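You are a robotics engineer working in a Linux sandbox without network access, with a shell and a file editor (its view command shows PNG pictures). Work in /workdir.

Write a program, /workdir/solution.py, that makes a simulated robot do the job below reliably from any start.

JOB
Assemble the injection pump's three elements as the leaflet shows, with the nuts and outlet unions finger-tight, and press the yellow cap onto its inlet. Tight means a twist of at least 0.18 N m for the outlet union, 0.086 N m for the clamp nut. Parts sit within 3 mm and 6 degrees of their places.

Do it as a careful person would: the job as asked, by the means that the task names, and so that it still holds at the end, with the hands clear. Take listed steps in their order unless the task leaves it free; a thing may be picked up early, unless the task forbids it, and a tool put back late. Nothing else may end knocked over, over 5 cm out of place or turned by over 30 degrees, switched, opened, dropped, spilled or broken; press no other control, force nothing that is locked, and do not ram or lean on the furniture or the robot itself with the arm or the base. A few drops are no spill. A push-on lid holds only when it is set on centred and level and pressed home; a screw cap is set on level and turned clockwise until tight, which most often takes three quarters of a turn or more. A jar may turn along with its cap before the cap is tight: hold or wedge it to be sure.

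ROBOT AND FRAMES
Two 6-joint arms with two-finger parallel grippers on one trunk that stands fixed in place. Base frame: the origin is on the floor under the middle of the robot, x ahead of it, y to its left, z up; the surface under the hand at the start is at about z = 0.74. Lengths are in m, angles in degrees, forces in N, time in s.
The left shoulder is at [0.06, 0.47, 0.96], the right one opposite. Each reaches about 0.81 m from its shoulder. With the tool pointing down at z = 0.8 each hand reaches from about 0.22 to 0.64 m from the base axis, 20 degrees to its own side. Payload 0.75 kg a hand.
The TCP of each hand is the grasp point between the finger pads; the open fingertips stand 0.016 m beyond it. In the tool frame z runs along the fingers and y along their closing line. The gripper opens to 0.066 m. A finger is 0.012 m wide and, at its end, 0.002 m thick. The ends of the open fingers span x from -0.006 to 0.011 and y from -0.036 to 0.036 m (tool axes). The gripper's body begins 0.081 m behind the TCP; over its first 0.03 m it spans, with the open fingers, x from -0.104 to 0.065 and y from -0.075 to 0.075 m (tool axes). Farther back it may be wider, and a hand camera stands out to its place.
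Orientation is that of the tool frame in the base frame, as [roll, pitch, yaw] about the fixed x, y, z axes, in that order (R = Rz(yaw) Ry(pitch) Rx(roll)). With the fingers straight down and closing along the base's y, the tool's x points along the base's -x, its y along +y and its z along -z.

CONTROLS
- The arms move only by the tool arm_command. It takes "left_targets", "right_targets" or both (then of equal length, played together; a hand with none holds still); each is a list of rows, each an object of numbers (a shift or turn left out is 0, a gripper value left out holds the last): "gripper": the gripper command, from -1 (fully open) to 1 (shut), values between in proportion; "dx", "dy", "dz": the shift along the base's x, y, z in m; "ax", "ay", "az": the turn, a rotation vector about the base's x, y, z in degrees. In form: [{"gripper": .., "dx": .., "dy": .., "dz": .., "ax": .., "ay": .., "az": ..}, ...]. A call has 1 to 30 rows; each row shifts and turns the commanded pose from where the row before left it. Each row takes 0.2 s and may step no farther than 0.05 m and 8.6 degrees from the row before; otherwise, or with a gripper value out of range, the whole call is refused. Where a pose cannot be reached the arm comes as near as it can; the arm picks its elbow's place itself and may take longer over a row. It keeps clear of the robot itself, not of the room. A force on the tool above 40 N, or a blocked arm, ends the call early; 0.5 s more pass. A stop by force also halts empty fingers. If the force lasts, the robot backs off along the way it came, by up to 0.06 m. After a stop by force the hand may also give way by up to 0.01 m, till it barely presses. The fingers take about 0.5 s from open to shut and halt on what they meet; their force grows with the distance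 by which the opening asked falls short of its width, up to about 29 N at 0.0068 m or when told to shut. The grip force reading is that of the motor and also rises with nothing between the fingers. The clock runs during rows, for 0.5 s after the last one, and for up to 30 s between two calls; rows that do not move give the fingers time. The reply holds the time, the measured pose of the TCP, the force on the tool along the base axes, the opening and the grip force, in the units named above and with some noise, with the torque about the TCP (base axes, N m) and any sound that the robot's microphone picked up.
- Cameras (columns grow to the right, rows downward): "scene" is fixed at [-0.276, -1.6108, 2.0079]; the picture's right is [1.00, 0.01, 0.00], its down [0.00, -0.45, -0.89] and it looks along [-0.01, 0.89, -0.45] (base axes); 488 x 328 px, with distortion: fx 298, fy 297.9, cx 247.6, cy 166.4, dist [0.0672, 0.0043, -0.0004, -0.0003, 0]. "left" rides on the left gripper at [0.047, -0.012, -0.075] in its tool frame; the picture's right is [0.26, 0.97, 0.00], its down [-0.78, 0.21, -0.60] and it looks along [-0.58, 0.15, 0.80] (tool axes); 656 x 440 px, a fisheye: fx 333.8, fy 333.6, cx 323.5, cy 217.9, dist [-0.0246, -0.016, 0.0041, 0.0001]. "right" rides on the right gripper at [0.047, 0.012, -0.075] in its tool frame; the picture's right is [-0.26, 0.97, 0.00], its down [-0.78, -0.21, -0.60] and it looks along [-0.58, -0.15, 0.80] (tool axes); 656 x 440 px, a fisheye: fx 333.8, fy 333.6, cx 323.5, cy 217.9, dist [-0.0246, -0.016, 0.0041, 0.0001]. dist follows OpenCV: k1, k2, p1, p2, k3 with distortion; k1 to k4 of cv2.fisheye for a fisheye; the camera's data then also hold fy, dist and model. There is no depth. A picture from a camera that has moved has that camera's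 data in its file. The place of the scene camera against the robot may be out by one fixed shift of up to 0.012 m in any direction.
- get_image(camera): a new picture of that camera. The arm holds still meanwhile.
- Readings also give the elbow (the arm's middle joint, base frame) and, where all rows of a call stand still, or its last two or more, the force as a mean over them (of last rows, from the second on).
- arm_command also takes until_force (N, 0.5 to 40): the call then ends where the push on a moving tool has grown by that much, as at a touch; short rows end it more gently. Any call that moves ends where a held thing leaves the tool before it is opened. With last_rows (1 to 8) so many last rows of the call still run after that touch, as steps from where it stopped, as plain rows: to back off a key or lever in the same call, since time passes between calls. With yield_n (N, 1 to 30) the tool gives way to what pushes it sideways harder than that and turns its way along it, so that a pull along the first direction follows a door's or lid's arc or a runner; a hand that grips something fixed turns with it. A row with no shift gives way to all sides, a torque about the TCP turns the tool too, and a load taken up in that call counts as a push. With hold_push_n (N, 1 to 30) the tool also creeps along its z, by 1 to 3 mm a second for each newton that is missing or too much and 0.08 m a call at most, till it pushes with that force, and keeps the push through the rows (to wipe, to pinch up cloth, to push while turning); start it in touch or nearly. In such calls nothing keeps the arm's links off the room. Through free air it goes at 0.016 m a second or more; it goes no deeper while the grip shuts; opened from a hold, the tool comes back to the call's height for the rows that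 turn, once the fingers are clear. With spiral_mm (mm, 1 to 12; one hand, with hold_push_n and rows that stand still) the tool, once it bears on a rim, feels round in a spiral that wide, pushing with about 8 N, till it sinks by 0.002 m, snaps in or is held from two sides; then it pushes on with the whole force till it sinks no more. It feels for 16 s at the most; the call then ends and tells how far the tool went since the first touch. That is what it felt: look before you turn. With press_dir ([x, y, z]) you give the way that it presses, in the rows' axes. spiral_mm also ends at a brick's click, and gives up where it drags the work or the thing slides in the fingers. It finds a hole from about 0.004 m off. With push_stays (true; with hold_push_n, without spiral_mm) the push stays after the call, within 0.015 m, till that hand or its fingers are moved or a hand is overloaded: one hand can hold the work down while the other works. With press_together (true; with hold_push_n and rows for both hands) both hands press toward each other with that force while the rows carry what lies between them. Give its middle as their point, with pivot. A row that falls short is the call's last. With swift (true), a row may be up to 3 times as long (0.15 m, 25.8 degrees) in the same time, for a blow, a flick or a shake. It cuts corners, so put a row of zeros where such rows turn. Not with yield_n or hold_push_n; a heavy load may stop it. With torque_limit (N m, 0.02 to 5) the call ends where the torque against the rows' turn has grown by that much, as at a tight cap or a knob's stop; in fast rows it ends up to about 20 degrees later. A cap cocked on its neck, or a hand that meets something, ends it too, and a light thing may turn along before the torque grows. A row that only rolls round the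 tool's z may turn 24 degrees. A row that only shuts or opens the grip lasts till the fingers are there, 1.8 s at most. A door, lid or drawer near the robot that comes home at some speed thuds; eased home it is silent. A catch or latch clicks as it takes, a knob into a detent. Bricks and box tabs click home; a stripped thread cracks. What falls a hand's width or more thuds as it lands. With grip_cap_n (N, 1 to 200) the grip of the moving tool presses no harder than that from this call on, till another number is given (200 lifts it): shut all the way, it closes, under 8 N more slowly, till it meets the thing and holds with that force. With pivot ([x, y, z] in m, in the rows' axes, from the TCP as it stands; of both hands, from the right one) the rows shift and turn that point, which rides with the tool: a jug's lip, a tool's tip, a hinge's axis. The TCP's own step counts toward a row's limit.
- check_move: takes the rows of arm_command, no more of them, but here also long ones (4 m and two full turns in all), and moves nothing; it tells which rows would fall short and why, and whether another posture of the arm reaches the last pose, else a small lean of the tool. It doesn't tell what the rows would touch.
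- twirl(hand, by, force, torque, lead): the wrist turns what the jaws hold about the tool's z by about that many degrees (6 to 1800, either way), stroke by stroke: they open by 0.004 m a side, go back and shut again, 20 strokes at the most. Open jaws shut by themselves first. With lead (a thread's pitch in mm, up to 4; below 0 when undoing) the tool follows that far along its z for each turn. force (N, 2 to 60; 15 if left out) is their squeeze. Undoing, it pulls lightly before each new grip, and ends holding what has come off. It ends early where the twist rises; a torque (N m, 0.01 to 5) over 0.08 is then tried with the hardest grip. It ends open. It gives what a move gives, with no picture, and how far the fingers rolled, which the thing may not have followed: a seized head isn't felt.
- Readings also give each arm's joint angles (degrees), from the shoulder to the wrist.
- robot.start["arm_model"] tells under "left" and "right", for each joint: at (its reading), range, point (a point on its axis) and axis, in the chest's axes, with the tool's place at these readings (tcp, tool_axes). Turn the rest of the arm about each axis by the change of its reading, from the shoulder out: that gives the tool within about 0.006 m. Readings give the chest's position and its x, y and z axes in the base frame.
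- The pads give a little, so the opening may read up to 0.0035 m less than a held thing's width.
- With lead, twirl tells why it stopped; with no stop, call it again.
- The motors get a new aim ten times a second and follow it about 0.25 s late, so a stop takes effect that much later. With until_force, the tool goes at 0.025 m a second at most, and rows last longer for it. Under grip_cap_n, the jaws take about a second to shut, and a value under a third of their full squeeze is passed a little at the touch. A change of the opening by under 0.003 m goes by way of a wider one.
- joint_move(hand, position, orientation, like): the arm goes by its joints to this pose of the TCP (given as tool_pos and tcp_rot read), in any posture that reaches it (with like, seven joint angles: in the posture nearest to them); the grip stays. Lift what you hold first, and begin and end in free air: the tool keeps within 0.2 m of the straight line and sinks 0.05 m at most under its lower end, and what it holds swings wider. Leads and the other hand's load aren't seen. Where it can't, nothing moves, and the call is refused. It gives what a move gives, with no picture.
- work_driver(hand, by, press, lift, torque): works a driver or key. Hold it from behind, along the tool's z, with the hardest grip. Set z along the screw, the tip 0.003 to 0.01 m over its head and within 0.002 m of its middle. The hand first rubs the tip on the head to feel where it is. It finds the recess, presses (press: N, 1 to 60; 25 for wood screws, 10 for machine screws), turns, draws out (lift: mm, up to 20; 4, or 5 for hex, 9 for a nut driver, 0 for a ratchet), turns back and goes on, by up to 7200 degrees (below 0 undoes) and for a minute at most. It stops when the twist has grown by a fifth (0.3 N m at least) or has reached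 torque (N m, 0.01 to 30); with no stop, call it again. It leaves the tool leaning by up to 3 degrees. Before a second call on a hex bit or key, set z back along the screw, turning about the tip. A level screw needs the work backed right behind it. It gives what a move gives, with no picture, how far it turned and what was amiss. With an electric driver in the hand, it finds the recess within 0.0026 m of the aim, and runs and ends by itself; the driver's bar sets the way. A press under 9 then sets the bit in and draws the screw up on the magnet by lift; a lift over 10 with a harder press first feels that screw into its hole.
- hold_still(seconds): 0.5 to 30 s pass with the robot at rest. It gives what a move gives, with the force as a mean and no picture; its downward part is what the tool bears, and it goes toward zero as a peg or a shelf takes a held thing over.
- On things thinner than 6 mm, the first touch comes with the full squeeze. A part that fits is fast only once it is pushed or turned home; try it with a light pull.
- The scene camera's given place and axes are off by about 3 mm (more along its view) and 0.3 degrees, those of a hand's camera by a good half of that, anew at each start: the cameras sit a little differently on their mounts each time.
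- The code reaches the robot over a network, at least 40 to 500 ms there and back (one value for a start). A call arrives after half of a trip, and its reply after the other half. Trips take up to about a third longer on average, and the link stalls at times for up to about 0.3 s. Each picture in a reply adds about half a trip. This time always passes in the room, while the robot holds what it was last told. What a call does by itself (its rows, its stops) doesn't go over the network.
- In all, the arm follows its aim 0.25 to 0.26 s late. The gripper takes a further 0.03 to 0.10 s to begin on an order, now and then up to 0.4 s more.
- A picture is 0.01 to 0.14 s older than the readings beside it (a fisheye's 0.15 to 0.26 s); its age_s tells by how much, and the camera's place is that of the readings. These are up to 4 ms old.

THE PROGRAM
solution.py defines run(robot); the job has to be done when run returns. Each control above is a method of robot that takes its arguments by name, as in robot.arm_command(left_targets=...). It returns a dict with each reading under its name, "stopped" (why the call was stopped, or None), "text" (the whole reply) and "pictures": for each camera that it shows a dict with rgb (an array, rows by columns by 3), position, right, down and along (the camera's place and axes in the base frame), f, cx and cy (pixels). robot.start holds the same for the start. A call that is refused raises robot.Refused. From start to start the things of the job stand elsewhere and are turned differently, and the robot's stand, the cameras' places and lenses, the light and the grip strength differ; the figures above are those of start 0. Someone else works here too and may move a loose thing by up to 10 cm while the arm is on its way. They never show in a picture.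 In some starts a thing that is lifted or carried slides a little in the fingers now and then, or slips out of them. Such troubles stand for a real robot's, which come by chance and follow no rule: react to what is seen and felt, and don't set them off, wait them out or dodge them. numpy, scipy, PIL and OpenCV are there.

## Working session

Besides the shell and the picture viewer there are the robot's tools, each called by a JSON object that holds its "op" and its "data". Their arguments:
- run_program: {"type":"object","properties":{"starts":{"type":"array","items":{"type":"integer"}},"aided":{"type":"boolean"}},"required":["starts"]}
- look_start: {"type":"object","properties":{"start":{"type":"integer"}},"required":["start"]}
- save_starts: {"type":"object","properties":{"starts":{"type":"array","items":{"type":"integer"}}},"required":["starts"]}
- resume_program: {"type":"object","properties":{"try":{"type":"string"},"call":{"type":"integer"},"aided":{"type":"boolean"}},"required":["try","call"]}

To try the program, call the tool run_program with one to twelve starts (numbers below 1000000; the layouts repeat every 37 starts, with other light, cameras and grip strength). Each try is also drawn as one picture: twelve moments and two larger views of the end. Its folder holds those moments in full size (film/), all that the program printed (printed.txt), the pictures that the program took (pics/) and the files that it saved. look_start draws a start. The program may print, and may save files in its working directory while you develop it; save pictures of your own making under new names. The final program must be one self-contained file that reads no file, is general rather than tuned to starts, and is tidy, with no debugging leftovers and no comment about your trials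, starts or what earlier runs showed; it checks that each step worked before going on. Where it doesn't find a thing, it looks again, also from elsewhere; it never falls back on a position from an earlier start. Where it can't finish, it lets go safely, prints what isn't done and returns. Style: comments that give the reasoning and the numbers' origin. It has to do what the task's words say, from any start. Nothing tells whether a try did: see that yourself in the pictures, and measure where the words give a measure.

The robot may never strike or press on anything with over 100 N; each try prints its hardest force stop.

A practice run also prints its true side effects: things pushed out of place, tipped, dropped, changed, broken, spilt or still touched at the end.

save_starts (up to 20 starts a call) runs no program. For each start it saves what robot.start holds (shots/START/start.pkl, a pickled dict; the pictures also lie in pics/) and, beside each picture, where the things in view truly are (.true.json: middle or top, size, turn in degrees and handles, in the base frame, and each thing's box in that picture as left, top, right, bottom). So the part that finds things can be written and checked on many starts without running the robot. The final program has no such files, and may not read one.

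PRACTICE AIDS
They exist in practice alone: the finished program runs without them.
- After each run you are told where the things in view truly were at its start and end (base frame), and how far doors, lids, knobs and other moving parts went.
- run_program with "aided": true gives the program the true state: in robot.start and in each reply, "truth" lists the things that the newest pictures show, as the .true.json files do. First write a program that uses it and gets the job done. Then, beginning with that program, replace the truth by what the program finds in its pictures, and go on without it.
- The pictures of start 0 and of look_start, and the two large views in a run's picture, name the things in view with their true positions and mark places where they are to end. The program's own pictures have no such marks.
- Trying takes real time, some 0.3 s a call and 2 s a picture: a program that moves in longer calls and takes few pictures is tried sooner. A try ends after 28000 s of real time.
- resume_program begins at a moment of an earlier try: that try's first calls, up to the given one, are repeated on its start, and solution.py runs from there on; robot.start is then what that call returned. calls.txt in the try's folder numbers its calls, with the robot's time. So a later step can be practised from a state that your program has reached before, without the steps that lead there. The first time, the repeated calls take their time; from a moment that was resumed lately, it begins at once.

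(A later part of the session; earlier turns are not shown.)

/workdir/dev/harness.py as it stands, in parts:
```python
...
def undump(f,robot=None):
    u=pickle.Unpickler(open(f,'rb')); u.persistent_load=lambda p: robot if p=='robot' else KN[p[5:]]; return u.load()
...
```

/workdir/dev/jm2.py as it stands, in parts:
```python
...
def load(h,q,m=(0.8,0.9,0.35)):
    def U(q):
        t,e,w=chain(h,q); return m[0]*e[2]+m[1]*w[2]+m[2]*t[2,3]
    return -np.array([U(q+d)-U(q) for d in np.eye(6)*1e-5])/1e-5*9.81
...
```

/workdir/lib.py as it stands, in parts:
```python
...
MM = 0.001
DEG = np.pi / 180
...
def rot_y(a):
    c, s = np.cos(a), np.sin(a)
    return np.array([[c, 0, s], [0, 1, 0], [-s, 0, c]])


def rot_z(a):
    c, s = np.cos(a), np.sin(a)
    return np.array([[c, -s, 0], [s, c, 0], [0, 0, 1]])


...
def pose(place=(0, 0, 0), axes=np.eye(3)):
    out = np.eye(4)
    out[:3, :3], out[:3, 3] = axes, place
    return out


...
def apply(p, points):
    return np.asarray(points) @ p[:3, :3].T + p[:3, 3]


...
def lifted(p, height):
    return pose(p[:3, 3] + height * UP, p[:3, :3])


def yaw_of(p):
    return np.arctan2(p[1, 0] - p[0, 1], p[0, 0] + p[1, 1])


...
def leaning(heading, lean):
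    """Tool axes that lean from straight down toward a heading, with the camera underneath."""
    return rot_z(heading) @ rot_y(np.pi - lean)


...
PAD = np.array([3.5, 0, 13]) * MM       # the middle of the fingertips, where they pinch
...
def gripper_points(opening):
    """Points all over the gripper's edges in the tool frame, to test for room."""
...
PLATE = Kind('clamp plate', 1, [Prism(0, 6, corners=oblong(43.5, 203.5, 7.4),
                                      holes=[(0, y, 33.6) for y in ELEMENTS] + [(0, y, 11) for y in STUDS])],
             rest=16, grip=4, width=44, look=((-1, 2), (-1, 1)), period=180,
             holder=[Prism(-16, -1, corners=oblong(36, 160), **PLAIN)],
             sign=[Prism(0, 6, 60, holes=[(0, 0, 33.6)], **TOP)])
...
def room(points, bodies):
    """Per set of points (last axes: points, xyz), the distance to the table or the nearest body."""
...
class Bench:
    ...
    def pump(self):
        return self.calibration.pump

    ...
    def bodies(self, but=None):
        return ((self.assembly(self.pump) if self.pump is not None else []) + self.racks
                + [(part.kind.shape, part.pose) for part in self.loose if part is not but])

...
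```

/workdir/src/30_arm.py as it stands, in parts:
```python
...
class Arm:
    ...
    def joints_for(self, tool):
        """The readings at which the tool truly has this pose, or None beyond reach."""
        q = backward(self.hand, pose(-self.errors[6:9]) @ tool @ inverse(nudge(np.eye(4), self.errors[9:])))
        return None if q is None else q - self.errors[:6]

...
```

```bash
cd /workdir; cat src/60_handle.py solution.py dev/harness.py
```

```text
# ---------------------------------------------------------------- picking a part up and putting it in

def note(*words):
    pass


def pinch(kind, placed, axes):
    """The tool pose with these axes whose pads hold a part at its grip height."""
    return pose(apply(placed, kind.grip * UP) - axes @ PAD, axes)


def backed(tool, distance):
    return tool @ pose((0, 0, -distance))


def upright(placed):
    return pose(placed[:3, 3], rot_z(yaw_of(placed)))


SPARE = 14 * MM         # how much wider than a part the jaws open
STAND_OFF = 65 * MM     # from here the camera sees a part whole, just below the fingertips


class Hands(Bench):
    """The moves that handle one part."""

    def glide(self, arm, tool, step=10 * MM, **options):
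        path = arm.line(tool, step)
        if path is None:
            raise Trouble('a pose is out of reach')
        return arm.follow(path, **options)

    def hone(self, arm, tool, point, aside, high, tries=4):
        """Bring a point of the tool to its place. Every move scatters by 0.5 mm, so it may take a few."""
        tolerance = np.r_[aside, aside, high, [1 * DEG] * 3]
        for attempt in range(tries + 1):
            miss = apply(tool, point) - apply(arm.tool, point)
            note('hone', miss / MM)
            if attempt == tries or np.hypot(*miss[:2]) < aside and abs(miss[2]) < high:
                return
            arm.follow([arm.steer(tool, point, tolerance)])

    def merit(self, arm, tools, opening, but=None):
        """How good a set of poses is: room for the gripper up to 8 mm, and elbow and wrist well bent."""
        joints = [arm.joints_for(tool) for tool in tools]
        if not all(map(comfortable, joints)):
            return -np.inf
        free = room(np.array([apply(tool, gripper_points(round(opening, 3))) for tool in tools]), self.bodies(but))
        return (min(free.min(), 8 * MM) / MM + min(min(q[2] for q in joints) / DEG - 50, 0) / 5
                + min(min(q[4] for q in joints) / DEG - 30, 0) / 8)

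    def merit_at(self, arm, kind, placed, heading, lean, rise, but=None):
        """Merit of gripping a part here, with the ways there and away; swings from the bearing count against it."""
        tool = pinch(kind, placed, leaning(heading, lean))
        tools = [tool, backed(tool, 20 * MM), backed(tool, STAND_OFF), lifted(tool, rise)]
        swing = wrap(heading - bearing(arm.hand, placed[:3, 3]))
        return self.merit(arm, tools, kind.width + SPARE, but) - abs(swing) / (40 * DEG)

    def plan(self, arm, part, home, rise):
        """Merit, lean, and the headings for picking a part up and for putting it down at home."""
        kind, options = part.kind, []
        swings = np.arange(-40, 41, 8) * DEG
        for lean in np.arange(20, 56, 5) * DEG:
            puts = [(self.merit_at(arm, kind, home, heading, lean, rise), heading)
                    for heading in bearing(arm.hand, home[:3, 3]) + swings]
            puts = [put for put in puts if put[0] > 0]
            if not puts:
                continue
            ahead = bearing(arm.hand, part.pose[:3, 3])
            if kind is BARREL:      # its flange must keep its turn against the pump
                pairs = [(put, put[1] + wrap(yaw_of(part.pose) - yaw_of(home), np.pi)) for put in puts]
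            elif kind.period:       # the jaws must meet a hexagon's flats
                first = ahead + wrap(yaw_of(part.pose) - ahead, kind.period)
                pairs = [(max(puts), first + k * kind.period) for k in (-2, -1, 0, 1, 2)]
            else:
                pairs = [(max(puts), heading) for heading in ahead + np.arange(-100, 101, 12.5) * DEG]
            for (merit, put), pick in pairs:
                other = self.merit_at(arm, kind, part.pose, pick, lean, 45 * MM, part)
                # The steeper the camera looks down, the better it sees into holes.
                options.append((min(merit, other) + (merit + other) / 4 - lean / (15 * DEG), lean, pick, put))
        return max(options, default=(-np.inf,))

    def inspect(self, view, part):
        """Fit a loose part anew, close up."""
        others = self.bodies(part)
        fit = Fit([view], part.kind.shape + part.kind.holder, part.pose, STANDING,
                  [body for body in others if body[0] is not part.kind.holder], reaches=(8, 5, 3, 2, 2))
        note('inspect', gap(fit.pose, part.pose) * U6, fit.match, fit.count)
        return fit

    def fetch(self, arm, part, lean, heading):
        kind = part.kind
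        heading -= yaw_of(part.pose) if kind.period else 0
        self.travel(arm, backed(pinch(kind, part.pose, leaning(heading + yaw_of(part.pose) * bool(kind.period), lean)), STAND_OFF),
                    kind.width + SPARE)
        part.pose = upright(self.inspect(arm.look(), part).pose)
        tool = pinch(kind, part.pose, leaning(heading + yaw_of(part.pose) * bool(kind.period), lean))
        self.glide(arm, lifted(tool, 1 * MM), 7 * MM)
        self.hone(arm, tool, PAD, 1.2 * MM, 1.5 * MM)
        arm.rest()
        arm.jaws(0)
        note('closed', arm.width, gap(arm.tool, tool) * U6)
        held = inverse(arm.tool) @ part.pose
        held[1, 3] -= apply(held, kind.grip * UP)[1]        # the jaws have centred it
        self.loose.remove(part)
        arm.held = Part(kind, held)
        up = lifted(arm.tool, 40 * MM)
        done = self.glide(arm, up, 4 * MM)
        note('lifted', done, arm.width, gap(arm.tool, up) * U6)

    def in_hand(self, arm, view):
        """Fit the held part. Between the pads it can slide a little and swing about their closing line."""
        kind, expected = arm.held.kind, arm.tool @ arm.held.pose
        across = arm.tool[:3, 1]
        axes = np.c_[np.cross(across, expected[:3, 2]), across, expected[:3, 2]]
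        prior = about(np.diag(1 / np.array([1 * MM, 0.25 * MM, 1.5 * MM, 1 * DEG, 3 * DEG, 3 * DEG]) ** 2),
                      axes, kind.grip * expected[:3, 2])
        fit = Fit([view], kind.shape, expected, prior, reaches=(8, 5, 3, 2, 2))
        note('in hand', gap(fit.pose, expected) * U6, fit.match, fit.count)
        return fit

    def pump_in(self, arm, view):
        """The pump's pose as this picture has it, which cancels what is left of the arm's errors here."""
        others = self.assembly(self.pump)[1:] + ([(arm.held.kind.shape, arm.tool @ arm.held.pose)] if arm.held else [])
        fit = Fit([view], PUMP, self.pump, firm(1.5 * MM, 0.15 * DEG), others, reaches=(6, 4, 3, 2))
        note('pump', gap(fit.pose, self.pump) * U6, fit.match, fit.count)
        return fit.pose
import sys; sys.path[:0]=['/workdir','/workdir/dev']
from harness import *
def run(robot):
    R,B,name=resume(robot); B.__class__=Hands
    try:
      arm=B.use('left'); K=BARREL; arm.aim=None
      for y in ELEMENTS:
        part=min((p for p in B.loose if p.kind is BARREL),key=lambda p:p.pose[1,3])
        home=pose((0,y*MM,-0.035),rot_z(np.pi*round((yaw_of(part.pose)-yaw_of(B.pump))/np.pi))); t=time.time()
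        m,lean,pick,put=B.plan(arm,part,B.pump@home,0.05); note('plan',m,lean/DEG,pick/DEG,put/DEG,time.time()-t)
        B.fetch(arm,part,lean,pick)
        at=lambda P,h: lifted(P@home,h)@inverse(arm.held.pose)
        B.travel(arm,at(B.pump,0.075)); B.glide(arm,at(B.pump,0.043),7*MM)
        v=arm.look(); f=B.in_hand(arm,v); arm.held.pose=inverse(arm.tool)@f.pose; P=B.pump_in(arm,v)
        note('est centre',apply(inverse(P)@f.pose,0.03*UP)/MM,yaw_of(inverse(P)@f.pose)/DEG,'true',true_near(v,'barrel',f.pose[:3,3],B))
        foot=arm.held.pose[:3,3]; where=lambda: gap(inverse(P)@arm.tool@arm.held.pose,home)*U6
        B.hone(arm,at(P,0.040),foot,0.6*MM,2*MM)
        for h in (27,12,-2):
            ok=B.glide(arm,at(P,h*MM),2.5*MM); note('down',h,ok,where())
        v=arm.look(); note('true',true_near(v,'barrel',(P@home)[:3,3],B),where())
        arm.jaws(K.width+SPARE); arm.held=None; B.built.append(Part(K,home))
        B.glide(arm,backed(arm.tool,STAND_OFF)); v=arm.look(); note('true',true_near(v,'barrel',(P@home)[:3,3],B))
      checkpoint(B,'barrels',R)
    finally: R.save()
import sys; sys.path[:0]=['/workdir','/workdir/dev']
import pickle,time,io,os,json,traceback
import lib
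from lib import *
np.set_printoptions(precision=2,suppress=True,linewidth=170)
U6=np.repeat([1000,1/DEG],3)
class Tap:
    """logs every call; pictures go to separate files"""
    def __init__(s,robot,n=0):
        s._r=robot; s.start=robot.start; s.Refused=robot.Refused; s.log=[]; s.t0=time.time(); s.state=robot.start; s.n=n; s.truth={}; s.wait=0; s.pics=0
    def __getattr__(s,name):
        f=getattr(s._r,name)
        def g(**k):
            t=time.time(); r=f(**k); s.n+=1; s.wait+=time.time()-t
            if 'left_tool_pos' in r: s.state=r
            if name=='get_image': s.last=r; s.pics+=1
            s.log.append((s.n,name,k,{a:b for a,b in r.items() if a not in('pictures','text') or (a=='text' and r.get('stopped'))},time.time()-t)); return r
        return g
    def save(s): pickle.dump(s.log,open('log.pkl','wb')); print('wall %.0f (robot %.0f) calls %d pics %d'%(time.time()-s.t0,s.wait,s.n,s.pics))
KN={k.name:k for k in KINDS}
def pid(o):
    if isinstance(o,Tap): return 'robot'
    if isinstance(o,Kind): return 'kind:'+o.name
class P(pickle.Pickler): persistent_id=staticmethod(pid)
def dump(o,f):
    with open(f,'wb') as h: P(h).dump(o)
def undump(f,robot=None):
    u=pickle.Unpickler(open(f,'rb')); u.persistent_load=lambda p: robot if p=='robot' else KN[p[5:]]; return u.load()
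def checkpoint(job,name,R): dump((R.n,job),'ck_%s.pkl'%name); print('== ck',name,'call',R.n,'t',R.state.get('t'))
def resume(robot,name=None):
    """finds the newest checkpoint of this start whose readings match robot.start"""
    import glob
    if not robot.start.get('t'): return Tap(robot),None,None
    st=os.getcwd().split('_')[-1]; best=None
    for f in sorted(glob.glob('/workdir/runs/*_%s/ck_%s.pkl'%(st,name or '*')),key=os.path.getmtime,reverse=True)[:300]:
        R=Tap(robot)
        try: n,job=undump(f,R)
        except Exception as e: continue
        rep=max((a.reply for a in job.arms.values()),key=lambda r:r['t'])
        d=max(np.abs(np.array(rep[h+'_tool_pos'])-robot.start[h+'_tool_pos']).max() for h in HANDS)*1000+abs(rep['t']-robot.start['t'])/max(10,0.03*rep['t'])
        if best is None or d<best[0]-0.3: best=(d,f,R,n,job)
    if best is None or best[0]>8: raise SystemExit('no checkpoint for t=%s %s'%(robot.start['t'],best and best[:2]))
    d,f,R,n,job=best; R.n=n; print('resumed from',f[14:],'%.1f'%d)
    for a in job.arms.values(): a.note(robot.start)
    return R,job,os.path.basename(f)[3:-4]
_look=Arm.look
def look(self):
    v=_look(self); R=self.robot
    if isinstance(R,Tap):
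        v.n=R.n; v.truth=R.last.get('truth')
        os.makedirs('v',exist_ok=True); dump(dict(hand=self.hand,picture=v.picture,camera=v.camera,clear=np.packbits(v.clear),q=v.q,tool=self.tool,width=self.width,held=self.held,truth=v.truth,mount=self.mount),'v/%04d.pkl'%R.n)
    return v
Arm.look=look
def loadview(run,n):
    import glob
    d=undump(glob.glob(f'/workdir/runs/{run}*/v/%04d.pkl'%n)[0]); v=View(d['picture'],d['camera']); v.clear=np.unpackbits(d['clear']).reshape(440,656)
    for k in ('hand','q','tool','width','held','truth','mount'): setattr(v,k,d[k])
    v.n=n; return v
def viewlist(run):
    import glob
    return sorted(int(os.path.basename(f)[:4]) for f in glob.glob(f'/workdir/runs/{run}*/v/*.pkl'))
def truth(v,name):
    return [(t['centre'],t['yaw'],t.get('tilt'),t['foot_top_z']) for t in (v.truth or []) if name.split()[-1] in t['name'].split()[-1]]
def _note(*w):
    print(' '.join(('%.2f'%x if abs(x)>0.07 else '%.4f'%x) if isinstance(x,float) else str(x.round(1)+0).replace('  ',' ') if isinstance(x,np.ndarray) else str(x) for x in w))
lib.note=note=_note; lib.U6=U6
TRUE_PUMP=np.array([0.565,0.030,0.864])
def true_near(v,name,p,B):
    """truth of the part nearest p (calibrated frame), in the pump frame: xy mm of centre, foot z, yaw, tilt"""
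    q=apply(inverse(B.pump),p)+TRUE_PUMP; T=truth(v,name)
    if not T: return None
    t=min(T,key=lambda t:np.linalg.norm(np.array(t[0])-q)); return ((np.array(t[0])-TRUE_PUMP)*1000).round().tolist(),t[1],t[2],round((t[3][0]-TRUE_PUMP[2])*1000)
_play=Arm.play
def play(self,aims,*a,**k):
    q0=self.q.copy(); r=_play(self,aims,*a,**k); R=self.robot
    if isinstance(R,Tap): R.log.append((R.n,'play',dict(hand=self.hand,aims=np.array(aims),q0=q0,q=self.q.copy(),held=self.held and self.held.kind.name,ok=r),{},0))
    if not r: print('  STOP',self.reply['stopped'],[k for k in self.reply if 'reach' in k])
    return r
Arm.play=play
```

```bash
cd /workdir; cat src/40_calib.py src/42_search.py; cat dev/vs.py dev/dbg.py dev/dims.py dev/t20.py; cat runs/022_start0/printed.txt | head -80
```

```text
# ---------------------------------------------------------------- finding the pump, and calibrating on it

def spot_pump(view, expected=None):
    """The pump in a picture from a camera that is only roughly calibrated, or None.

    On a map of the level of its top face, the bores are three dark discs in a bright row."""
    cell, level = 2 * MM, TABLE + PUMP_HEIGHT
    offsets = np.arange(-150, 151) * cell
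    grid = np.stack(np.broadcast_arrays(view.camera[0, 3] + offsets[:, None], view.camera[1, 3] + offsets, level), -1)
    pixels = view.project(grid)
    grey, shown = view.sample(view.smooth, pixels).mean(-1), view.shows(pixels).astype(np.float32)
    radius = np.hypot(*np.mgrid[-10:11, -10:11]) * cell

    def mean(low, high):
        kernel = np.float32((radius >= low) & (radius < high))
        return cv2.filter2D(grey * shown, -1, kernel) / (cv2.filter2D(shown, -1, kernel) + 0.05 * kernel.sum())

    darkness = (mean(15 * MM, 20 * MM) - mean(0, 10 * MM)) * shown
    guesses = []
    for yaw, scale in itertools.product(np.arange(0, 180, 4) * DEG, (0.92, 1.0, 1.08)):
        step = rot_z(yaw)[:2, 1] * ELEMENTS[2] * MM * scale / cell
        row = np.minimum.reduce([cv2.warpAffine(darkness, np.c_[np.eye(2), k * step[::-1]], darkness.shape)
                                 for k in (-1, 0, 1)])
        spot = np.unravel_index(row.argmax(), row.shape)
        # A row that looks longer than it is lies nearer to the camera.
        guesses.append((row[spot], view.camera[:3, 3] + (grid[spot] - view.camera[:3, 3]) / scale, yaw))
    starts = [pose(place, rot_z(yaw + half)) for _, place, yaw in sorted(guesses, key=lambda guess: -guess[0])[:3]
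              for half in (0, np.pi)]
    if expected is not None:
        # Closer than the bores are to each other, so that the row cannot be taken one bore off.
        starts = [start for start in starts if np.linalg.norm(gap(start, expected) / np.repeat([0.04, 0.4], 3)) < 1]
        starts.append(expected)
    fits = [Fit([view], PUMP, start, firm(10 * MM, 4 * DEG), reaches=(12, 8, 5, 3, 2, 2)) for start in starts]
    # The top face is symmetric; the name plate and the inlet add evidence for the right way round.
    best = max(fits, key=lambda fit: (fit.match - 0.35) * fit.count)
    return best if best.sure(0.55, 250) else None


class Calibration:
    """Both arms' errors and the pump's pose, solved together from all sightings of the pump."""

    # Standard errors of an arm: the task gives 2 to 6 degrees at the tool, most of it in the wrist.
    ARM = np.r_[[0.7 * DEG] * 3, [2.5 * DEG] * 3, [1.5 * MM] * 3, [0.7 * MM] * 3, [0.1 * DEG] * 3]
    # The pump stands level on the table, anywhere and turned any way.
    STAND = np.array([1, 1, 3 * MM, 0.05 * DEG, 0.05 * DEG, 1])

    def __init__(self, arms):
        self.arms, self.sightings, self.pump = list(arms), [], None

    def add(self, arm, view, fit):
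        seen = inverse(view.camera) @ fit.pose
        if self.pump is None:
            self.pump = pose([*fit.pose[:2, 3], TABLE + PUMP_HEIGHT], rot_z(yaw_of(fit.pose)))
        # The camera's pose is off by some 0.2 mm and 0.04 degrees that the errors do not explain.
        lever = np.eye(6)
        lever[:3, 3:] = np.cross(np.eye(3), fit.pose[:3, 3] - view.camera[:3, 3]).T
        spread = 2 * np.linalg.inv(fit.information + np.eye(6)) + lever @ np.linalg.inv(firm(0.2 * MM, 0.04 * DEG)) @ lever.T
        self.sightings.append([arm, view.q, seen, np.linalg.cholesky(np.linalg.inv(spread)).T, None])

    def solve(self, afresh=False):
        """Gauss-Newton steps that give less weight to sightings far from the rest."""
        spreads = np.r_[self.ARM, self.ARM, self.STAND]
        for _ in range(5):
            level = pose([*self.pump[:2, 3], TABLE + PUMP_HEIGHT], rot_z(yaw_of(self.pump)))
            rows = [np.diag(1 / spreads)]
            misses = [np.r_[self.arms[0].errors, self.arms[1].errors, gap(self.pump, level)] / spreads]
            for sighting in self.sightings:
                arm, q, seen, whiten, slope = sighting
                here = arm.tool_at(q, arm.errors) @ arm.mount @ seen
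                if afresh or slope is None:
                    slope = sighting[4] = np.array([gap(arm.tool_at(q, arm.errors + d) @ arm.mount @ seen, here)
                                                    for d in np.eye(15) * 1e-5]).T / 1e-5
                miss = whiten @ gap(here, self.pump)
                weight = (1 + miss @ miss / 12) ** -0.5
                row = np.zeros((6, 36))
                row[:, 15 * self.arms.index(arm):][:, :15], row[:, 30:] = slope, -np.eye(6)
                rows.append(weight * whiten @ row)
                misses.append(weight * miss)
            step = -np.linalg.lstsq(np.vstack(rows), np.concatenate(misses), rcond=None)[0]
            for arm, part in zip(self.arms, (step[:15], step[15:30])):
                arm.errors = arm.errors + part
            self.pump = nudge(self.pump, step[30:])
        self.misses = misses


# ---------------------------------------------------------------- finding the parts

WAYS = 8        # edge directions told apart


def edge_maps(view):
    """Per edge direction, how clearly such an edge runs through or next to each pixel."""
    dx, dy = (cv2.Sobel(view.smooth, -1, *order, scale=1 / 8) for order in ((1, 0), (0, 1)))
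    xx, xy, yy = (dx * dx).mean(2), (dx * dy).mean(2), (dy * dy).mean(2)
    maps = []
    for angle in np.arange(WAYS) * np.pi / WAYS:
        across = xx * np.sin(angle) ** 2 - xy * np.sin(2 * angle) + yy * np.cos(angle) ** 2
        maps.append(cv2.GaussianBlur(np.float32((across / (xx + yy + 3.0 ** 2)) ** 3), (0, 0), 0.7))
    # Clutter answers in all directions at once, which must not count.
    return np.array(maps) - np.mean(maps, 0)


def edge_evidence(view, maps, pixels, runs):
    """Summed answer of the edge maps at these edge points, and how many of them are in sight."""
    column, row = np.moveaxis(np.clip(np.rint(pixels).astype(int), 0, np.array(maps.shape[:0:-1]) - 1), -1, 0)
    way = np.rint(np.arctan2(runs[..., 1], runs[..., 0]) * WAYS / np.pi).astype(int) % WAYS
    shown = view.clear[row, column]
    return np.array([(maps[way, row, column] * shown).sum(-1), shown.sum(-1)]) / pixels.shape[-2]


def round_evidence(view, maps, shape, places):
    """Evidence for a round shape standing at each place; its outline only depends on the view's slope."""
    middle = np.mean([max(prism.high for prism in shape), min(prism.low for prism in shape)]) * UP
    back = view.camera[:3, 3] - places - middle
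    toward = back * [1, 1, 0] / (np.linalg.norm(back[:, :2], axis=1)[:, None] + 1e-9)
    anchors = view.project(places + middle)
    scale = np.stack([view.project(places + middle + MM * axis) - anchors
                      for axis in (toward, np.cross(UP, toward), UP)], 1) / MM
    slopes = np.rint(np.arcsin(back[:, 2] / np.linalg.norm(back, axis=1)) / (8 * DEG)) * 8 * DEG
    evidence = np.zeros((2, len(places)))
    for slope in np.unique(slopes):
        chosen = slopes == slope
        points, tangents = visible_edges(shape, middle + 0.25 * np.array([np.cos(slope), 0, np.sin(slope)]), 3 * MM)
        evidence[:, chosen] = edge_evidence(view, maps, anchors[chosen, None] + (points - middle) @ scale[chosen],
                                            tangents @ scale[chosen])
    return evidence


class Part:
    def __init__(self, kind, placed):
        self.kind, self.pose = kind, placed


STANDING = firm([3 * MM, 3 * MM, 1 * MM], 0.2 * DEG, 6 * DEG)      # what is known of a part just spotted


class Scan:
    """A search of the table in a set of views."""

    CELL = 2.5 * MM

    def __init__(self, views, pump, low=(0.28, -0.58), high=(0.76, 0.58)):
        self.views, self.maps = views, {view: edge_maps(view) for view in views}
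        self.busy = {view: cv2.blur(maps.max(0), (17, 17)) for view, maps in self.maps.items()}
        axes = [np.arange(a, b, self.CELL) for a, b in zip(low, high)]
        self.grid = np.stack(np.meshgrid(*axes, [TABLE], indexing='ij'), -1)[:, :, 0]
        self.others = [(PUMP_BODY, pump)]
        self.free = np.ones(self.grid.shape[:2], bool)
        self.exclude(PUMP_BODY, pump)

    def exclude(self, prisms, placed):
        flat = apply(inverse(placed), self.grid) * [1, 1, 0]
        for prism in prisms:
            self.free &= prism.distance(flat + prism.low * UP) > 5 * MM

    def evidence(self, kind, places):
        """How much each place looks like the foot of a standing part, over all views that show it."""
        total = np.zeros((2, len(places)))
        middles = places + 0.6 * kind.height * UP
        for view in self.views:
            eye = view.camera[:3, 3]
            distance = np.linalg.norm(middles - eye, axis=1)
            near = np.flatnonzero(distance < 0.4)
            pixels = view.project(middles[near])
            seen, busy = view.shows(pixels), view.sample(self.busy[view], pixels) > 0.06
            plain, chosen = near[seen & ~busy], near[seen & busy]       # plain table needs no closer look
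            for prisms, placed in self.others:
                chosen = chosen[~hidden_by(prisms, placed, middles[chosen], eye)]
            weight = (0.25 / distance) ** 2
            total[1, plain] += weight[plain]
            total[:, chosen] += weight[chosen] * round_evidence(view, self.maps[view], kind.sign, places[chosen])
        return total[0] / (total[1] + 0.5)

    def best_turn(self, views, kind, place):
        """The pose at this place whose turn suits the edges in the views best."""
        def evidence(placed):
            total = np.zeros(2)
            for view in views:
                _, pixels, normals = edge_rows(view, kind.shape + kind.holder, placed)
                if len(pixels):
                    total += edge_evidence(view, self.maps[view], pixels, normals[:, ::-1] * [1, -1]) * len(pixels)
            return total[0] / (total[1] + 20)

        turns = np.arange(0, max(kind.period, DEG), max(2.5 * MM / kind.radius, 2 * DEG))
        return max((pose(place, rot_z(yaw)) for yaw in turns), key=evidence)

    def find(self, kind, count):
        """Up to count parts of a kind, the most convincing first."""
        score = np.zeros(self.free.shape)
        score[self.free] = self.evidence(kind, self.grid[self.free] + kind.rest * UP)
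        peaks = np.argwhere((score == cv2.dilate(score, np.ones((7, 7)))) & (score > 0.07))
        rated = []
        for peak in map(tuple, peaks[np.argsort(-score[tuple(peaks.T)])][:count + 5]):
            place = self.grid[peak] + kind.rest * UP
            middle = place + 0.6 * kind.height * UP
            views = sorted((view for view in self.views if view.shows(view.project(middle[None]))[0]),
                           key=lambda view: np.linalg.norm(view.camera[:3, 3] - middle))[:3]
            if views and colour_suits(views, kind, pose(place)):
                fit = Fit(views, kind.shape + kind.holder, self.best_turn(views[:2], kind, place), STANDING,
                          self.others, reaches=(4, 3, 2))
                if fit.sure(0.42, 15):
                    rated.append((fit.match + score[peak], fit.pose, peak))
        found = []
        for _, placed, peak in sorted(rated, key=lambda entry: -entry[0]):
            if self.free[peak] and len(found) < count:
                found.append(Part(kind, placed))
                self.exclude(kind.shape + kind.holder, placed)
        return found


def tint(views, kind, placed):
    """Warmth (red against blue) and brightness of a part, as logarithms relative to the table."""
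    ring = along_ring((0, 0), 0.33 * kind.width, 0, 1)[0]
    points = apply(placed, np.vstack([ring + share * kind.height * UP for share in (0.6, 0.85)]))
    colours = [np.zeros((0, 3))]
    for view in views:
        pixels = view.project(points)
        colours.append(np.log((view.sample(view.smooth, pixels)[view.shows(pixels)] + 8) / (view.table_colour() + 8)))
    red, green, blue = np.vstack(colours).T
    return (np.percentile(red - blue, 100 if kind is CAP else 50), np.median(green)) if len(red) else (np.nan, np.nan)


def colour_suits(views, kind, placed):
    values = tint(views, kind, placed)
    return bool(((kind.look[:, 0] < values) & (values < kind.look[:, 1])).all())


# usage: vs.py run [n ...] : pictures of a run, upright, cropped round the fingers
import sys; sys.path[:0]=['/workdir','/workdir/dev']
from harness import *
from dbg import *
run=sys.argv[1]; a=sys.argv[2:]; crop=(180,60,520,360); k=1.5; cols=3
if 'full' in a: a.remove('full'); crop=None; k=1; cols=2
if 'big' in a: a.remove('big'); k=2.3; cols=2
ns=[int(x) for x in a] or viewlist(run); ims=[]
for n in ns:
    v=loadview(run,n); c=crop and (crop if v.hand=='left' else (656-crop[2],crop[1],656-crop[0],crop[3]))
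    o=overlay(v,[],k,c,mask=False,gain=1.3); cv2.putText(o,str(n),(5,18),0,0.6,(0,255,255),2); ims.append(o)
show(ims,cols); print(ns)
import sys; sys.path[:0]=['/workdir','/workdir/dev']
from lib import *
from mont import mont
import pickle,glob
np.set_printoptions(precision=2,suppress=True,linewidth=170)
U6=np.repeat([1000,1/DEG],3)
def given(p):
    R=np.array([p['right'],p['down'],p['along']]).T; U,_,V=np.linalg.svd(R); return pose(p['position'],U@V)
def mkview(h,p,st,cam,shift=np.zeros(3),margin=4):
    v=View(p,cam); M=inverse(forward(h,read_joints(st,h)))@given(p); M[:3,3]+=shift
    for hull in finger_hulls(st[h+'_grip_width']): v.cover(apply(inverse(M),hull),margin)
    return v
def overlay(v,bodies,k=2,crop=None,rot=True,gain=1,others=(),mask=True,pad=25):
    im=v.rgb[:,:,::-1].copy(); im=(255*(im/255)**(1/gain)).astype(np.uint8)
    pts=[edge_rows(v,pr,T,others)[1] for pr,T in bodies]
    if crop=='auto':
        a=np.vstack(pts) if sum(map(len,pts)) else np.array([[300,200.]]); lo=np.maximum(a.min(0)-pad,0).astype(int); hi=np.minimum(a.max(0)+pad,[656,440]).astype(int); crop=(*lo,*hi)
    x0,y0,x1,y1=crop or (0,0,656,440)
    o=cv2.resize(im[y0:y1,x0:x1],None,fx=k,fy=k,interpolation=cv2.INTER_CUBIC)
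    if mask:
        m=cv2.resize(v.clear[y0:y1,x0:x1],o.shape[1::-1],interpolation=cv2.INTER_NEAREST); o[cv2.morphologyEx(m,cv2.MORPH_GRADIENT,np.ones((2,2)))>0]=(255,255,0)
    for c,p in zip([(0,0,255),(0,255,0),(255,0,255),(0,255,255)]*9,pts):
        for u in p: cv2.circle(o,tuple(np.round(((u-[x0,y0]+0.5)*k-0.5)*16).astype(int)),12,c,-1,cv2.LINE_AA,4)
    return cv2.rotate(o,cv2.ROTATE_180) if rot else o
def show(ims,cols=2): mont(ims,'/workdir/pics/m1.png',cols)
def planeview(v,T,axes,ra,rb,at,ppm=4,gain=1,step=10):
    """resample on plane of body frame T: axes=(i,j) horizontal, vertical axis idx; ra, rb ranges in mm (start,end); at: third coordinate"""
    a=np.linspace(ra[0],ra[1],int(abs(ra[1]-ra[0])*ppm),endpoint=False); b=np.linspace(rb[0],rb[1],int(abs(rb[1]-rb[0])*ppm),endpoint=False)
    X=np.full((len(b),len(a),3),at*MM); X[...,axes[0]]=a[None]*MM; X[...,axes[1]]=b[:,None]*MM
    u=v.project(apply(T,X)).astype(np.float32); o=cv2.remap(v.rgb[:,:,::-1].copy(),u[...,0],u[...,1],cv2.INTER_CUBIC)
    o=(255*(np.clip(o,0,255)/255.)**(1/gain)).astype(np.uint8)
    ta=[t for t in range(-1000,1000,step) if min(ra)<t<max(ra)]; tb=[t for t in range(-1000,1000,step) if min(rb)<t<max(rb)]
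    for y in tb:
        cv2.putText(o,str(y),(0,int(abs(y-rb[0])*ppm)+4),0,0.35,(0,0,255))
        for x in ta: cv2.circle(o,(int(abs(x-ra[0])*ppm),int(abs(y-rb[0])*ppm)),1 if step*ppm>25 else 0,(0,0,255) if x and y else (0,255,0),-1)
    for x in ta[::1 if step*ppm>30 else 2]: cv2.putText(o,str(x),(int(abs(x-ra[0])*ppm)-8,10),0,0.35,(0,0,255))
    return o
SH0={0:{'left':np.array([3.1,-.5,-2.9])*MM,'right':np.array([3,2.4,-.7])*MM},1:{'left':np.array([-.6,2.6,-.2])*MM,'right':np.array([-1.9,1.9,2.3])*MM}}
def sfm(n):
    P,M,*_=pickle.load(open(f'/workdir/dev/sfm{n}.pkl','rb')); T,X=pickle.load(open(f'/workdir/dev/pose{n}.pkl','rb'))
    return P,[mkview(p[0],p[1],p[2],pose(*t),SH0[n][p[0]],3) if p[0] in HANDS and p[2] is not None else None for p,t in zip(P,T)],X
from dbg import *
from scipy.spatial import cKDTree
def dimfit(model,par,sig,groups,reaches=(5,4,3,2,2,2),pic_sig=(0.3*MM,0.05*DEG),verbose=True):
    """groups: list of dict(views, pose, prior(6x6), others); per-view pose deviations too. returns par"""
    names=list(par); x=np.array([par[k] for k in names],float); x0=x.copy(); n=len(x)
    sg=np.array([sig.get(k,sig.get('*')) if k in sig or '*' in sig else 1.5 for k in names],float)
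    for g in groups: g.setdefault('dev',[np.zeros(6) for v in g['views']]); g.setdefault('p0',g['pose']); g.setdefault('bleed',[0.]*len(g['views']))
    for reach in reaches:
        M=model(**dict(zip(names,x))); Ms=[model(**dict(zip(names,x+1e-3*np.eye(n)[k]))) for k in range(n)]
        data=[]
        for gi,g in enumerate(groups):
            for vi,v in enumerate(g['views']):
                T=nudge(g['pose'],g['dev'][vi]); pts,pix,nor=edge_rows(v,M,T,g.get('others',()))
                if len(pts)<8: continue
                R=pixel_rates(v,pts,nor,T[:3,3]); eye=apply(inverse(T),v.camera[:3,3]); sp=3.0*np.linalg.norm(eye)/v.focal[0]
                D=np.zeros((len(pts),n))
                for k in range(n):
                    a=apply(T,np.vstack([p[0] for pr in Ms[k] for p in pr.edges(eye,sp)])); d,j=cKDTree(a).query(pts)
                    D[:,k]=((a[j]-pts)*R[:,:3]).sum(1)/1e-3*(d<5e-6)
                data.append((gi,vi,R,D,*v.steps(pix,nor,reach)))
        G=len(groups); N=n+6*G+7*len(data); st=np.zeros(N)
        for spread in np.geomspace(0.6*reach,max(0.55,0.2*reach),5):
            H=np.zeros((N,N)); b=np.zeros(N); H[range(n),range(n)]=1/sg**2; b[:n]=(x0-x)/sg**2; ms=[]
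            for gi,g in enumerate(groups):
                s=slice(n+6*gi,n+6*gi+6); H[s,s]+=g['prior']; b[s]-=g['prior']@gap(g['pose'],g['p0'])
            for k,(gi,vi,R,D,off,con,side) in enumerate(data):
                g=groups[gi]; o=n+6*G+7*k; idx=np.r_[0:n,n+6*gi:n+6*gi+6,o:o+7]
                mis=off+st[o+6]*side-(np.c_[D,R,R]@st[idx[:-1]])[:,None]; w=firmness(con)/(1+(mis/spread)**2)**2; be=np.arange(len(R)),w.argmax(1)
                A=np.c_[D,R,R,-side[be]]; H[np.ix_(idx,idx)]+=A.T@(A*w[be][:,None]); b[idx]+=A.T@(w[be]*off[be])
                W=firm(*pic_sig); H[o:o+6,o:o+6]+=W; b[o:o+6]-=W@g['dev'][vi]; H[o+6,o+6]+=1/0.3**2
                ms.append((firmness(con)*np.exp(-0.5*(mis/0.8)**2)).max(1).mean())
            st=np.linalg.solve(H,b)
        x+=st[:n]
        for gi,g in enumerate(groups): g['pose']=nudge(g['pose'],st[n+6*gi:n+6*gi+6])
        for k,(gi,vi,*_) in enumerate(data): groups[gi]['dev'][vi]=groups[gi]['dev'][vi]+st[n+6*G+7*k:n+6*G+7*k+6]
    sd=np.sqrt(np.diag(np.linalg.inv(H)))[:n]
    if verbose: print(' '.join('%s=%.2f(%.2f)'%t for t in zip(names,x,sd)),'| match %.3f bleed %.2f views %d'%(np.mean(ms),np.mean(st[n+6*G+6::7]),len(data)))
    return dict(zip(names,x))
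import sys; sys.path[:0]=['/workdir','/workdir/dev']
from harness import *
from dims import *
n,B=undump('runs/010_start0/ck_survey.pkl'); parts=sorted((p for p in B.loose if p.kind is BARREL),key=lambda p:p.pose[1,3])
vs=[loadview('012',78),loadview('012',85)]
sv=[loadview('010_start0',n) for n in viewlist('010_start0')]; sv=[v for v in sv if v.hand=='left']
for v in sv: a=B.arms['left']; v.camera=a.tool_at(v.q,a.errors)@a.mount
def model(f0,f1,mid,end,reach,hx,hd,D,bore,top):
    return [Prism(0,f0,22,**BARE),Prism(f0,f1,corners=lozenge(mid,end,reach),holes=[(x,0,hd) for x in (-hx,hx)]),Prism(f1,top,D,holes=[(0,0,bore)],**TOP),Prism(-6,24,corners=oblong(45,58),**PLAIN)]
G=[dict(views=[v for v in sv if np.linalg.norm(v.camera[:3,3]-p.pose[:3,3])<0.3]+(vs if i==0 else vs[:1] if i==1 else []),pose=p.pose,prior=firm([3*MM,3*MM,0.5*MM],0.2*DEG,3*DEG)) for i,p in enumerate(parts)]
par=dimfit(model,dict(f0=36,f1=44,mid=32,end=15,reach=21,hx=21,hd=7.2,D=30,bore=23,top=60),{'top':0.05,'*':1.5},G)
print([(g['pose'][:3,3]*1000,yaw_of(g['pose'])/DEG) for g in G],yaw_of(B.pump)/DEG,B.pump[:3,3]*1000)
show([overlay(v,[(model(**par),nudge(G[0]['pose'],G[0]['dev'][i-2]))],k,'auto',gain=1.8) for i,(v,k) in enumerate(zip(vs,(5,3.6)))],2)
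resumed from 010_start0/ck_survey.pkl 0.9
plan 7.59 45.00 -57.94 -59.11 0.51
inspect [ 0.8 -0.2 0.1 0.  0. -1.3] 0.65 235
hone [ 0.7 -0.9 -1.1]
closed 0.0293 [-0.9 0.7 1.1 0.2 -0.1 -0.3]
lifted True 0.0293 [-0.2 1.3 -1.9 0.3 -0.2 0. ]
in hand [ 1.7 -2.2 0.6 -1.6 -1.3 -0.1] 0.64 332
pump [ 0.1 -0.1 0.4 -0.1 0.1 0. ] 0.84 374
est centre [ 0.4 -50.8 35.2] -0.25 true ([0.0, -50.0, 34.0], -90.0, 1, 4)
hone [-1.1 1.4 -0.2]
hone [ 1.1 -1.1 4.8]
hone [-0.2 -0.7 2.5]
hone [-0.2 -0.5 1.8]
down 27 True [-0.3 0.3 23.9 0.3 -0.1 -0.1]
down 12 True [-0.7 1.5 12.7 0.4 0. -0.3]
down -2 True [-0.3 0.3 0.6 0.1 0.  0.1]
true ([0.0, -50.0, -6.0], -90.0, 1, -36) [-0.1 0.9 0.  0.2 0.  0. ]
true ([0.0, -50.0, -6.0], -90.0, 0, -36)
plan 8.60 35.00 -47.11 -48.01 1.00
inspect [ 0.1 -0.4 0.2 0.  0. -1.1] 0.61 224
hone [ 1.8 -1.1 0.7]
hone [ 0.9 -0.5 -0.3]
closed 0.0292 [-0.9 0.7 0.5 0.4 0.  0.2]
lifted True 0.0289 [-1.3 1.9 -2.5 0.3 0.3 0.2]
in hand [ 2.3 -2.6 0.7 -1.8 -1.5 -1.5] 0.58 290
pump [-0.1 -0.1 0.6 0.  0.  0. ] 0.77 656
est centre [ 0.3 -0.4 32.8] -1.75 true ([0.0, 0.0, 32.0], -91.0, 2, 1)
hone [-0.8 1.  2.2]
hone [ 1.5 -1.6 3.3]
hone [-0.1 0.3 1.9]
down 27 True [-0.1 -0.6 27.2 -0.1 -0.1 0. ]
down 12 True [-0.3 0.3 9.7 0.  0. -0.1]
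down -2 True [ 0.4 -1.1 -0.2 -0.2 -0.1 -0.2]
true ([0.0, 0.0, -6.0], -91.0, 1, -36) [ 0.5 -0.3 -0.4 -0.1 -0.1 -0.1]
true ([0.0, 0.0, -6.0], -91.0, 0, -36)
plan 9.08 25.00 -43.12 -44.60 1.01
inspect [ 0.5 -0.2 0.  0.  0. -1.2] 0.61 222
hone [ 1.3 -0.6 0.1]
hone [ 1.2 -0.3 0. ]
hone [ 1.1 -0.1 -0.2]
closed 0.0286 [-1.4 0.4 0.4 0.1 0.4 0. ]
lifted True 0.0286 [-2.  0.1 -4.4 0.4 0.4 -0.2]
in hand [ 0.9 -0.7 0.4 -0.9 -0.8 0.1] 0.61 261
pump [-0.4 -0.1 0.1 0.  0. -0.1] 0.67 666
est centre [ 1.1 51.3 35.9] 0.22 true ([1.0, 52.0, 35.0], -90.0, 1, 5)
hone [-1.4 -0.9 -0.9]
hone [0.6 0.7 0.9]
hone [1.8 0. 2.9]
hone [0.9 0.1 1. ]
hone [-0.7 0.8 0.2]
down 27 True [-0.2 0.4 24.6 0.2 -0.1 0. ]
down 12 True [ 0.  0. 11.2 -0.1 -0.2 -0.3]
down -2 True [ 0.3 -0.1 0.2 -0.2 -0.1 0.2]
true ([0.0, 50.0, -5.0], -90.0, 1, -35) [0.2 0.1 1. 0. 0. 0.2]
true ([0.0, 50.0, -6.0], -90.0, 0, -36)
== ck barrels call 148 t 294.8
wall 339 (robot 334) calls 148 pics 12
```

View /workdir/start0/pics/000_scene.png

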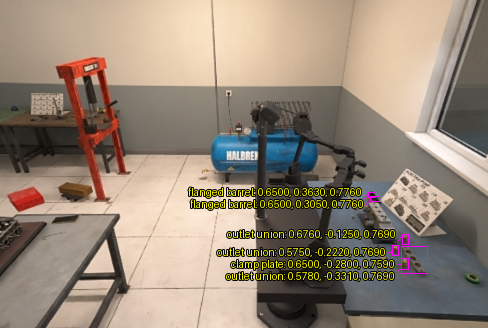

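```bash
cd /workdir; ls shots | head -40 | tr '\n' ' '; python3 - <<'E'
import json,glob
for s in range(20):
    out={}
    for f in glob.glob(f'shots/{s}/pics/*.true.json'):
        d=json.load(open(f)); d=d if isinstance(d,list) else d.get('things',d)
        for t in d:
            if 'plate' in t['name'] or 'pump' in t['name']: out[t['name']]={k:v for k,v in t.items() if k in('centre','yaw')}
    print(s,out)
E
cat > dev/t21.py <<'E'
import sys; sys.path[:0]=['/workdir','/workdir/dev']
from harness import *
n,B=undump('runs/022_start0/ck_barrels.pkl'); arm=B.arms['right']
part=[p for p in B.loose if p.kind is PLATE][0]; print(part.pose[:3,3],yaw_of(part.pose)/DEG,B.pump[:3,3],yaw_of(B.pump)/DEG)
home=B.pump@pose((0,0,0.008))
src=part.pose@pose(axes=rot_z(np.pi*round((yaw_of(home)-yaw_of(part.pose))/np.pi)))
for off in (0,-10,-20,-30):
  for L in (40,45,50,55,60):
    row=''
    for c in (0,4,8):
        g=pose((0,off*MM,4*MM),rot_y(-c*DEG)@leaning(90*DEG,L*DEG))@pose(-PAD)
        for T,but in((src,part),(home,None)):
            qs=[arm.joints_for(lifted(T@g,h)) for h in (0,0.03)]
            r=room(apply(T@g,gripper_points(0.056))[None],B.bodies(but))[0]/MM
            row+=' | %s room %4.1f'%(' '.join('--' if q is None else '%2.0f'%(q[2]/DEG) for q in qs),r)
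    print(off,L,row)
E
python3 dev/t21.py
```

```text
0 1 10 11 12 13 14 15 16 17 18 19 2 3 4 5 6 7 8 9 0 {'clamp plate': {'centre': [0.65, -0.28, 0.759], 'yaw': -90.0}}
1 {'clamp plate': {'centre': [0.65, -0.28, 0.759], 'yaw': -90.0}}
2 {'clamp plate': {'centre': [0.65, -0.28, 0.759], 'yaw': -90.0}}
3 {'clamp plate': {'centre': [0.65, -0.28, 0.759], 'yaw': -90.0}}
4 {'clamp plate': {'centre': [0.65, -0.28, 0.759], 'yaw': -90.0}}
5 {'clamp plate': {'centre': [0.65, -0.28, 0.759], 'yaw': -90.0}}
6 {'clamp plate': {'centre': [0.65, -0.28, 0.759], 'yaw': -90.0}}
7 {'clamp plate': {'centre': [0.65, -0.28, 0.759], 'yaw': -90.0}}
8 {'clamp plate': {'centre': [0.65, -0.28, 0.759], 'yaw': -90.0}}
9 {'clamp plate': {'centre': [0.65, -0.28, 0.759], 'yaw': -90.0}}
10 {'clamp plate': {'centre': [0.65, -0.28, 0.759], 'yaw': -90.0}}
11 {'clamp plate': {'centre': [0.65, -0.28, 0.759], 'yaw': -90.0}}
12 {'clamp plate': {'centre': [0.65, -0.28, 0.759], 'yaw': -90.0}}
13 {'clamp plate': {'centre': [0.65, -0.28, 0.759], 'yaw': -90.0}}
14 {'clamp plate': {'centre': [0.65, -0.28, 0.759], 'yaw': -90.0}}
15 {'clamp plate': {'centre': [0.65, -0.28, 0.759], 'yaw': -90.0}}
16 {'clamp plate': {'centre': [0.65, -0.28, 0.759], 'yaw': -90.0}}
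17 {'clamp plate': {'centre': [0.65, -0.28, 0.759], 'yaw': -90.0}}
18 {'clamp plate': {'centre': [0.65, -0.28, 0.759], 'yaw': -90.0}}
19 {'clamp plate': {'centre': [0.65, -0.28, 0.759], 'yaw': -90.0}}
[ 0.66 -0.27  0.76] 0.661854667131827 [0.57 0.04 0.86] 0.5526623322357327
0 40  | -- -- room  8.2 | -- -- room  0.4 | 31 32 room  4.5 | -- -- room  0.1 | 41 42 room  2.7 | -- -- room -0.5
0 45  | -- -- room  5.9 | -- -- room  0.2 | 30 32 room  4.2 | -- -- room -0.1 | 40 41 room  2.9 | -- -- room -0.6
0 50  | -- -- room  5.8 | -- -- room  0.1 | 29 32 room  4.5 | -- -- room -0.3 | 38 40 room  2.1 | -- -- room -0.8
0 55  | -- -- room  5.8 | -- -- room  0.0 | 26 30 room  3.1 | -- -- room -0.4 | 35 38 room  1.3 | 25 21 room -1.0
0 60  | -- -- room  4.1 | -- -- room -0.0 | 20 27 room  2.7 | 22 17 room -0.5 | 31 35 room  2.1 | 31 29 room -1.0
-10 40  | -- -- room  9.0 | -- -- room  4.9 | 32 33 room  5.4 | -- -- room  4.1 | 42 43 room  2.2 | -- -- room  2.3
-10 45  | -- -- room  7.5 | -- -- room  4.8 | 31 33 room  4.7 | -- -- room  4.0 | 41 42 room  3.4 | -- -- room  2.7
-10 50  | -- -- room  7.1 | -- -- room  4.8 | 29 32 room  5.8 | -- -- room  3.9 | 39 40 room  3.3 | 25 18 room  2.9
-10 55  | -- -- room  7.3 | -- -- room  4.8 | 26 30 room  4.6 | 22 -- room  3.9 | 36 38 room  2.8 | 32 29 room  2.7
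-10 60  | -- -- room  5.9 | 19 -- room  4.4 | 21 27 room  4.2 | 30 28 room  2.4 | 32 35 room  3.6 | 37 35 room  0.6
-20 40  | -- -- room 10.3 | -- -- room  7.4 | 33 34 room  9.0 | -- -- room  5.3 | 42 43 room  6.9 | -- -- room  3.3
-20 45  | -- 16 room 10.3 | -- -- room  7.1 | 32 33 room  9.5 | -- -- room  5.1 | 41 42 room  6.1 | 23 -- room  3.0
-20 50  | -- 15 room 10.3 | -- -- room  6.9 | 30 32 room  8.9 | 20 -- room  4.9 | 39 41 room  6.3 | 32 28 room  2.9
-20 55  | -- -- room 10.0 | 16 -- room  6.8 | 26 30 room  8.7 | 30 27 room  4.7 | 36 38 room  7.5 | 37 35 room  2.7
-20 60  | -- -- room  8.9 | 28 26 room  4.4 | 20 27 room  7.0 | 35 34 room  2.4 | 31 35 room  5.1 | 41 39 room  0.6
-30 40  | -- 16 room 10.3 | -- -- room  7.4 | 33 34 room  9.9 | -- -- room  5.3 | 43 43 room  6.4 | 17 -- room  3.3
-30 45  | -- 17 room 10.3 | -- -- room  7.1 | 32 34 room  9.9 | -- -- room  5.1 | 41 42 room  8.0 | 31 25 room  3.0
-30 50  | -- 16 room 10.3 | -- -- room  6.3 | 30 32 room  9.9 | 29 24 room  4.6 | 39 41 room  8.4 | 37 34 room  2.9
-30 55  | -- -- room 10.3 | 27 23 room  5.2 | 26 30 room  9.9 | 35 33 room  3.6 | 36 38 room  9.0 | 41 39 room  2.7
-30 60  | -- -- room  8.9 | 34 32 room  4.2 | 20 27 room  7.0 | 40 38 room  2.4 | 31 35 room  5.1 | 44 43 room  0.6
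```

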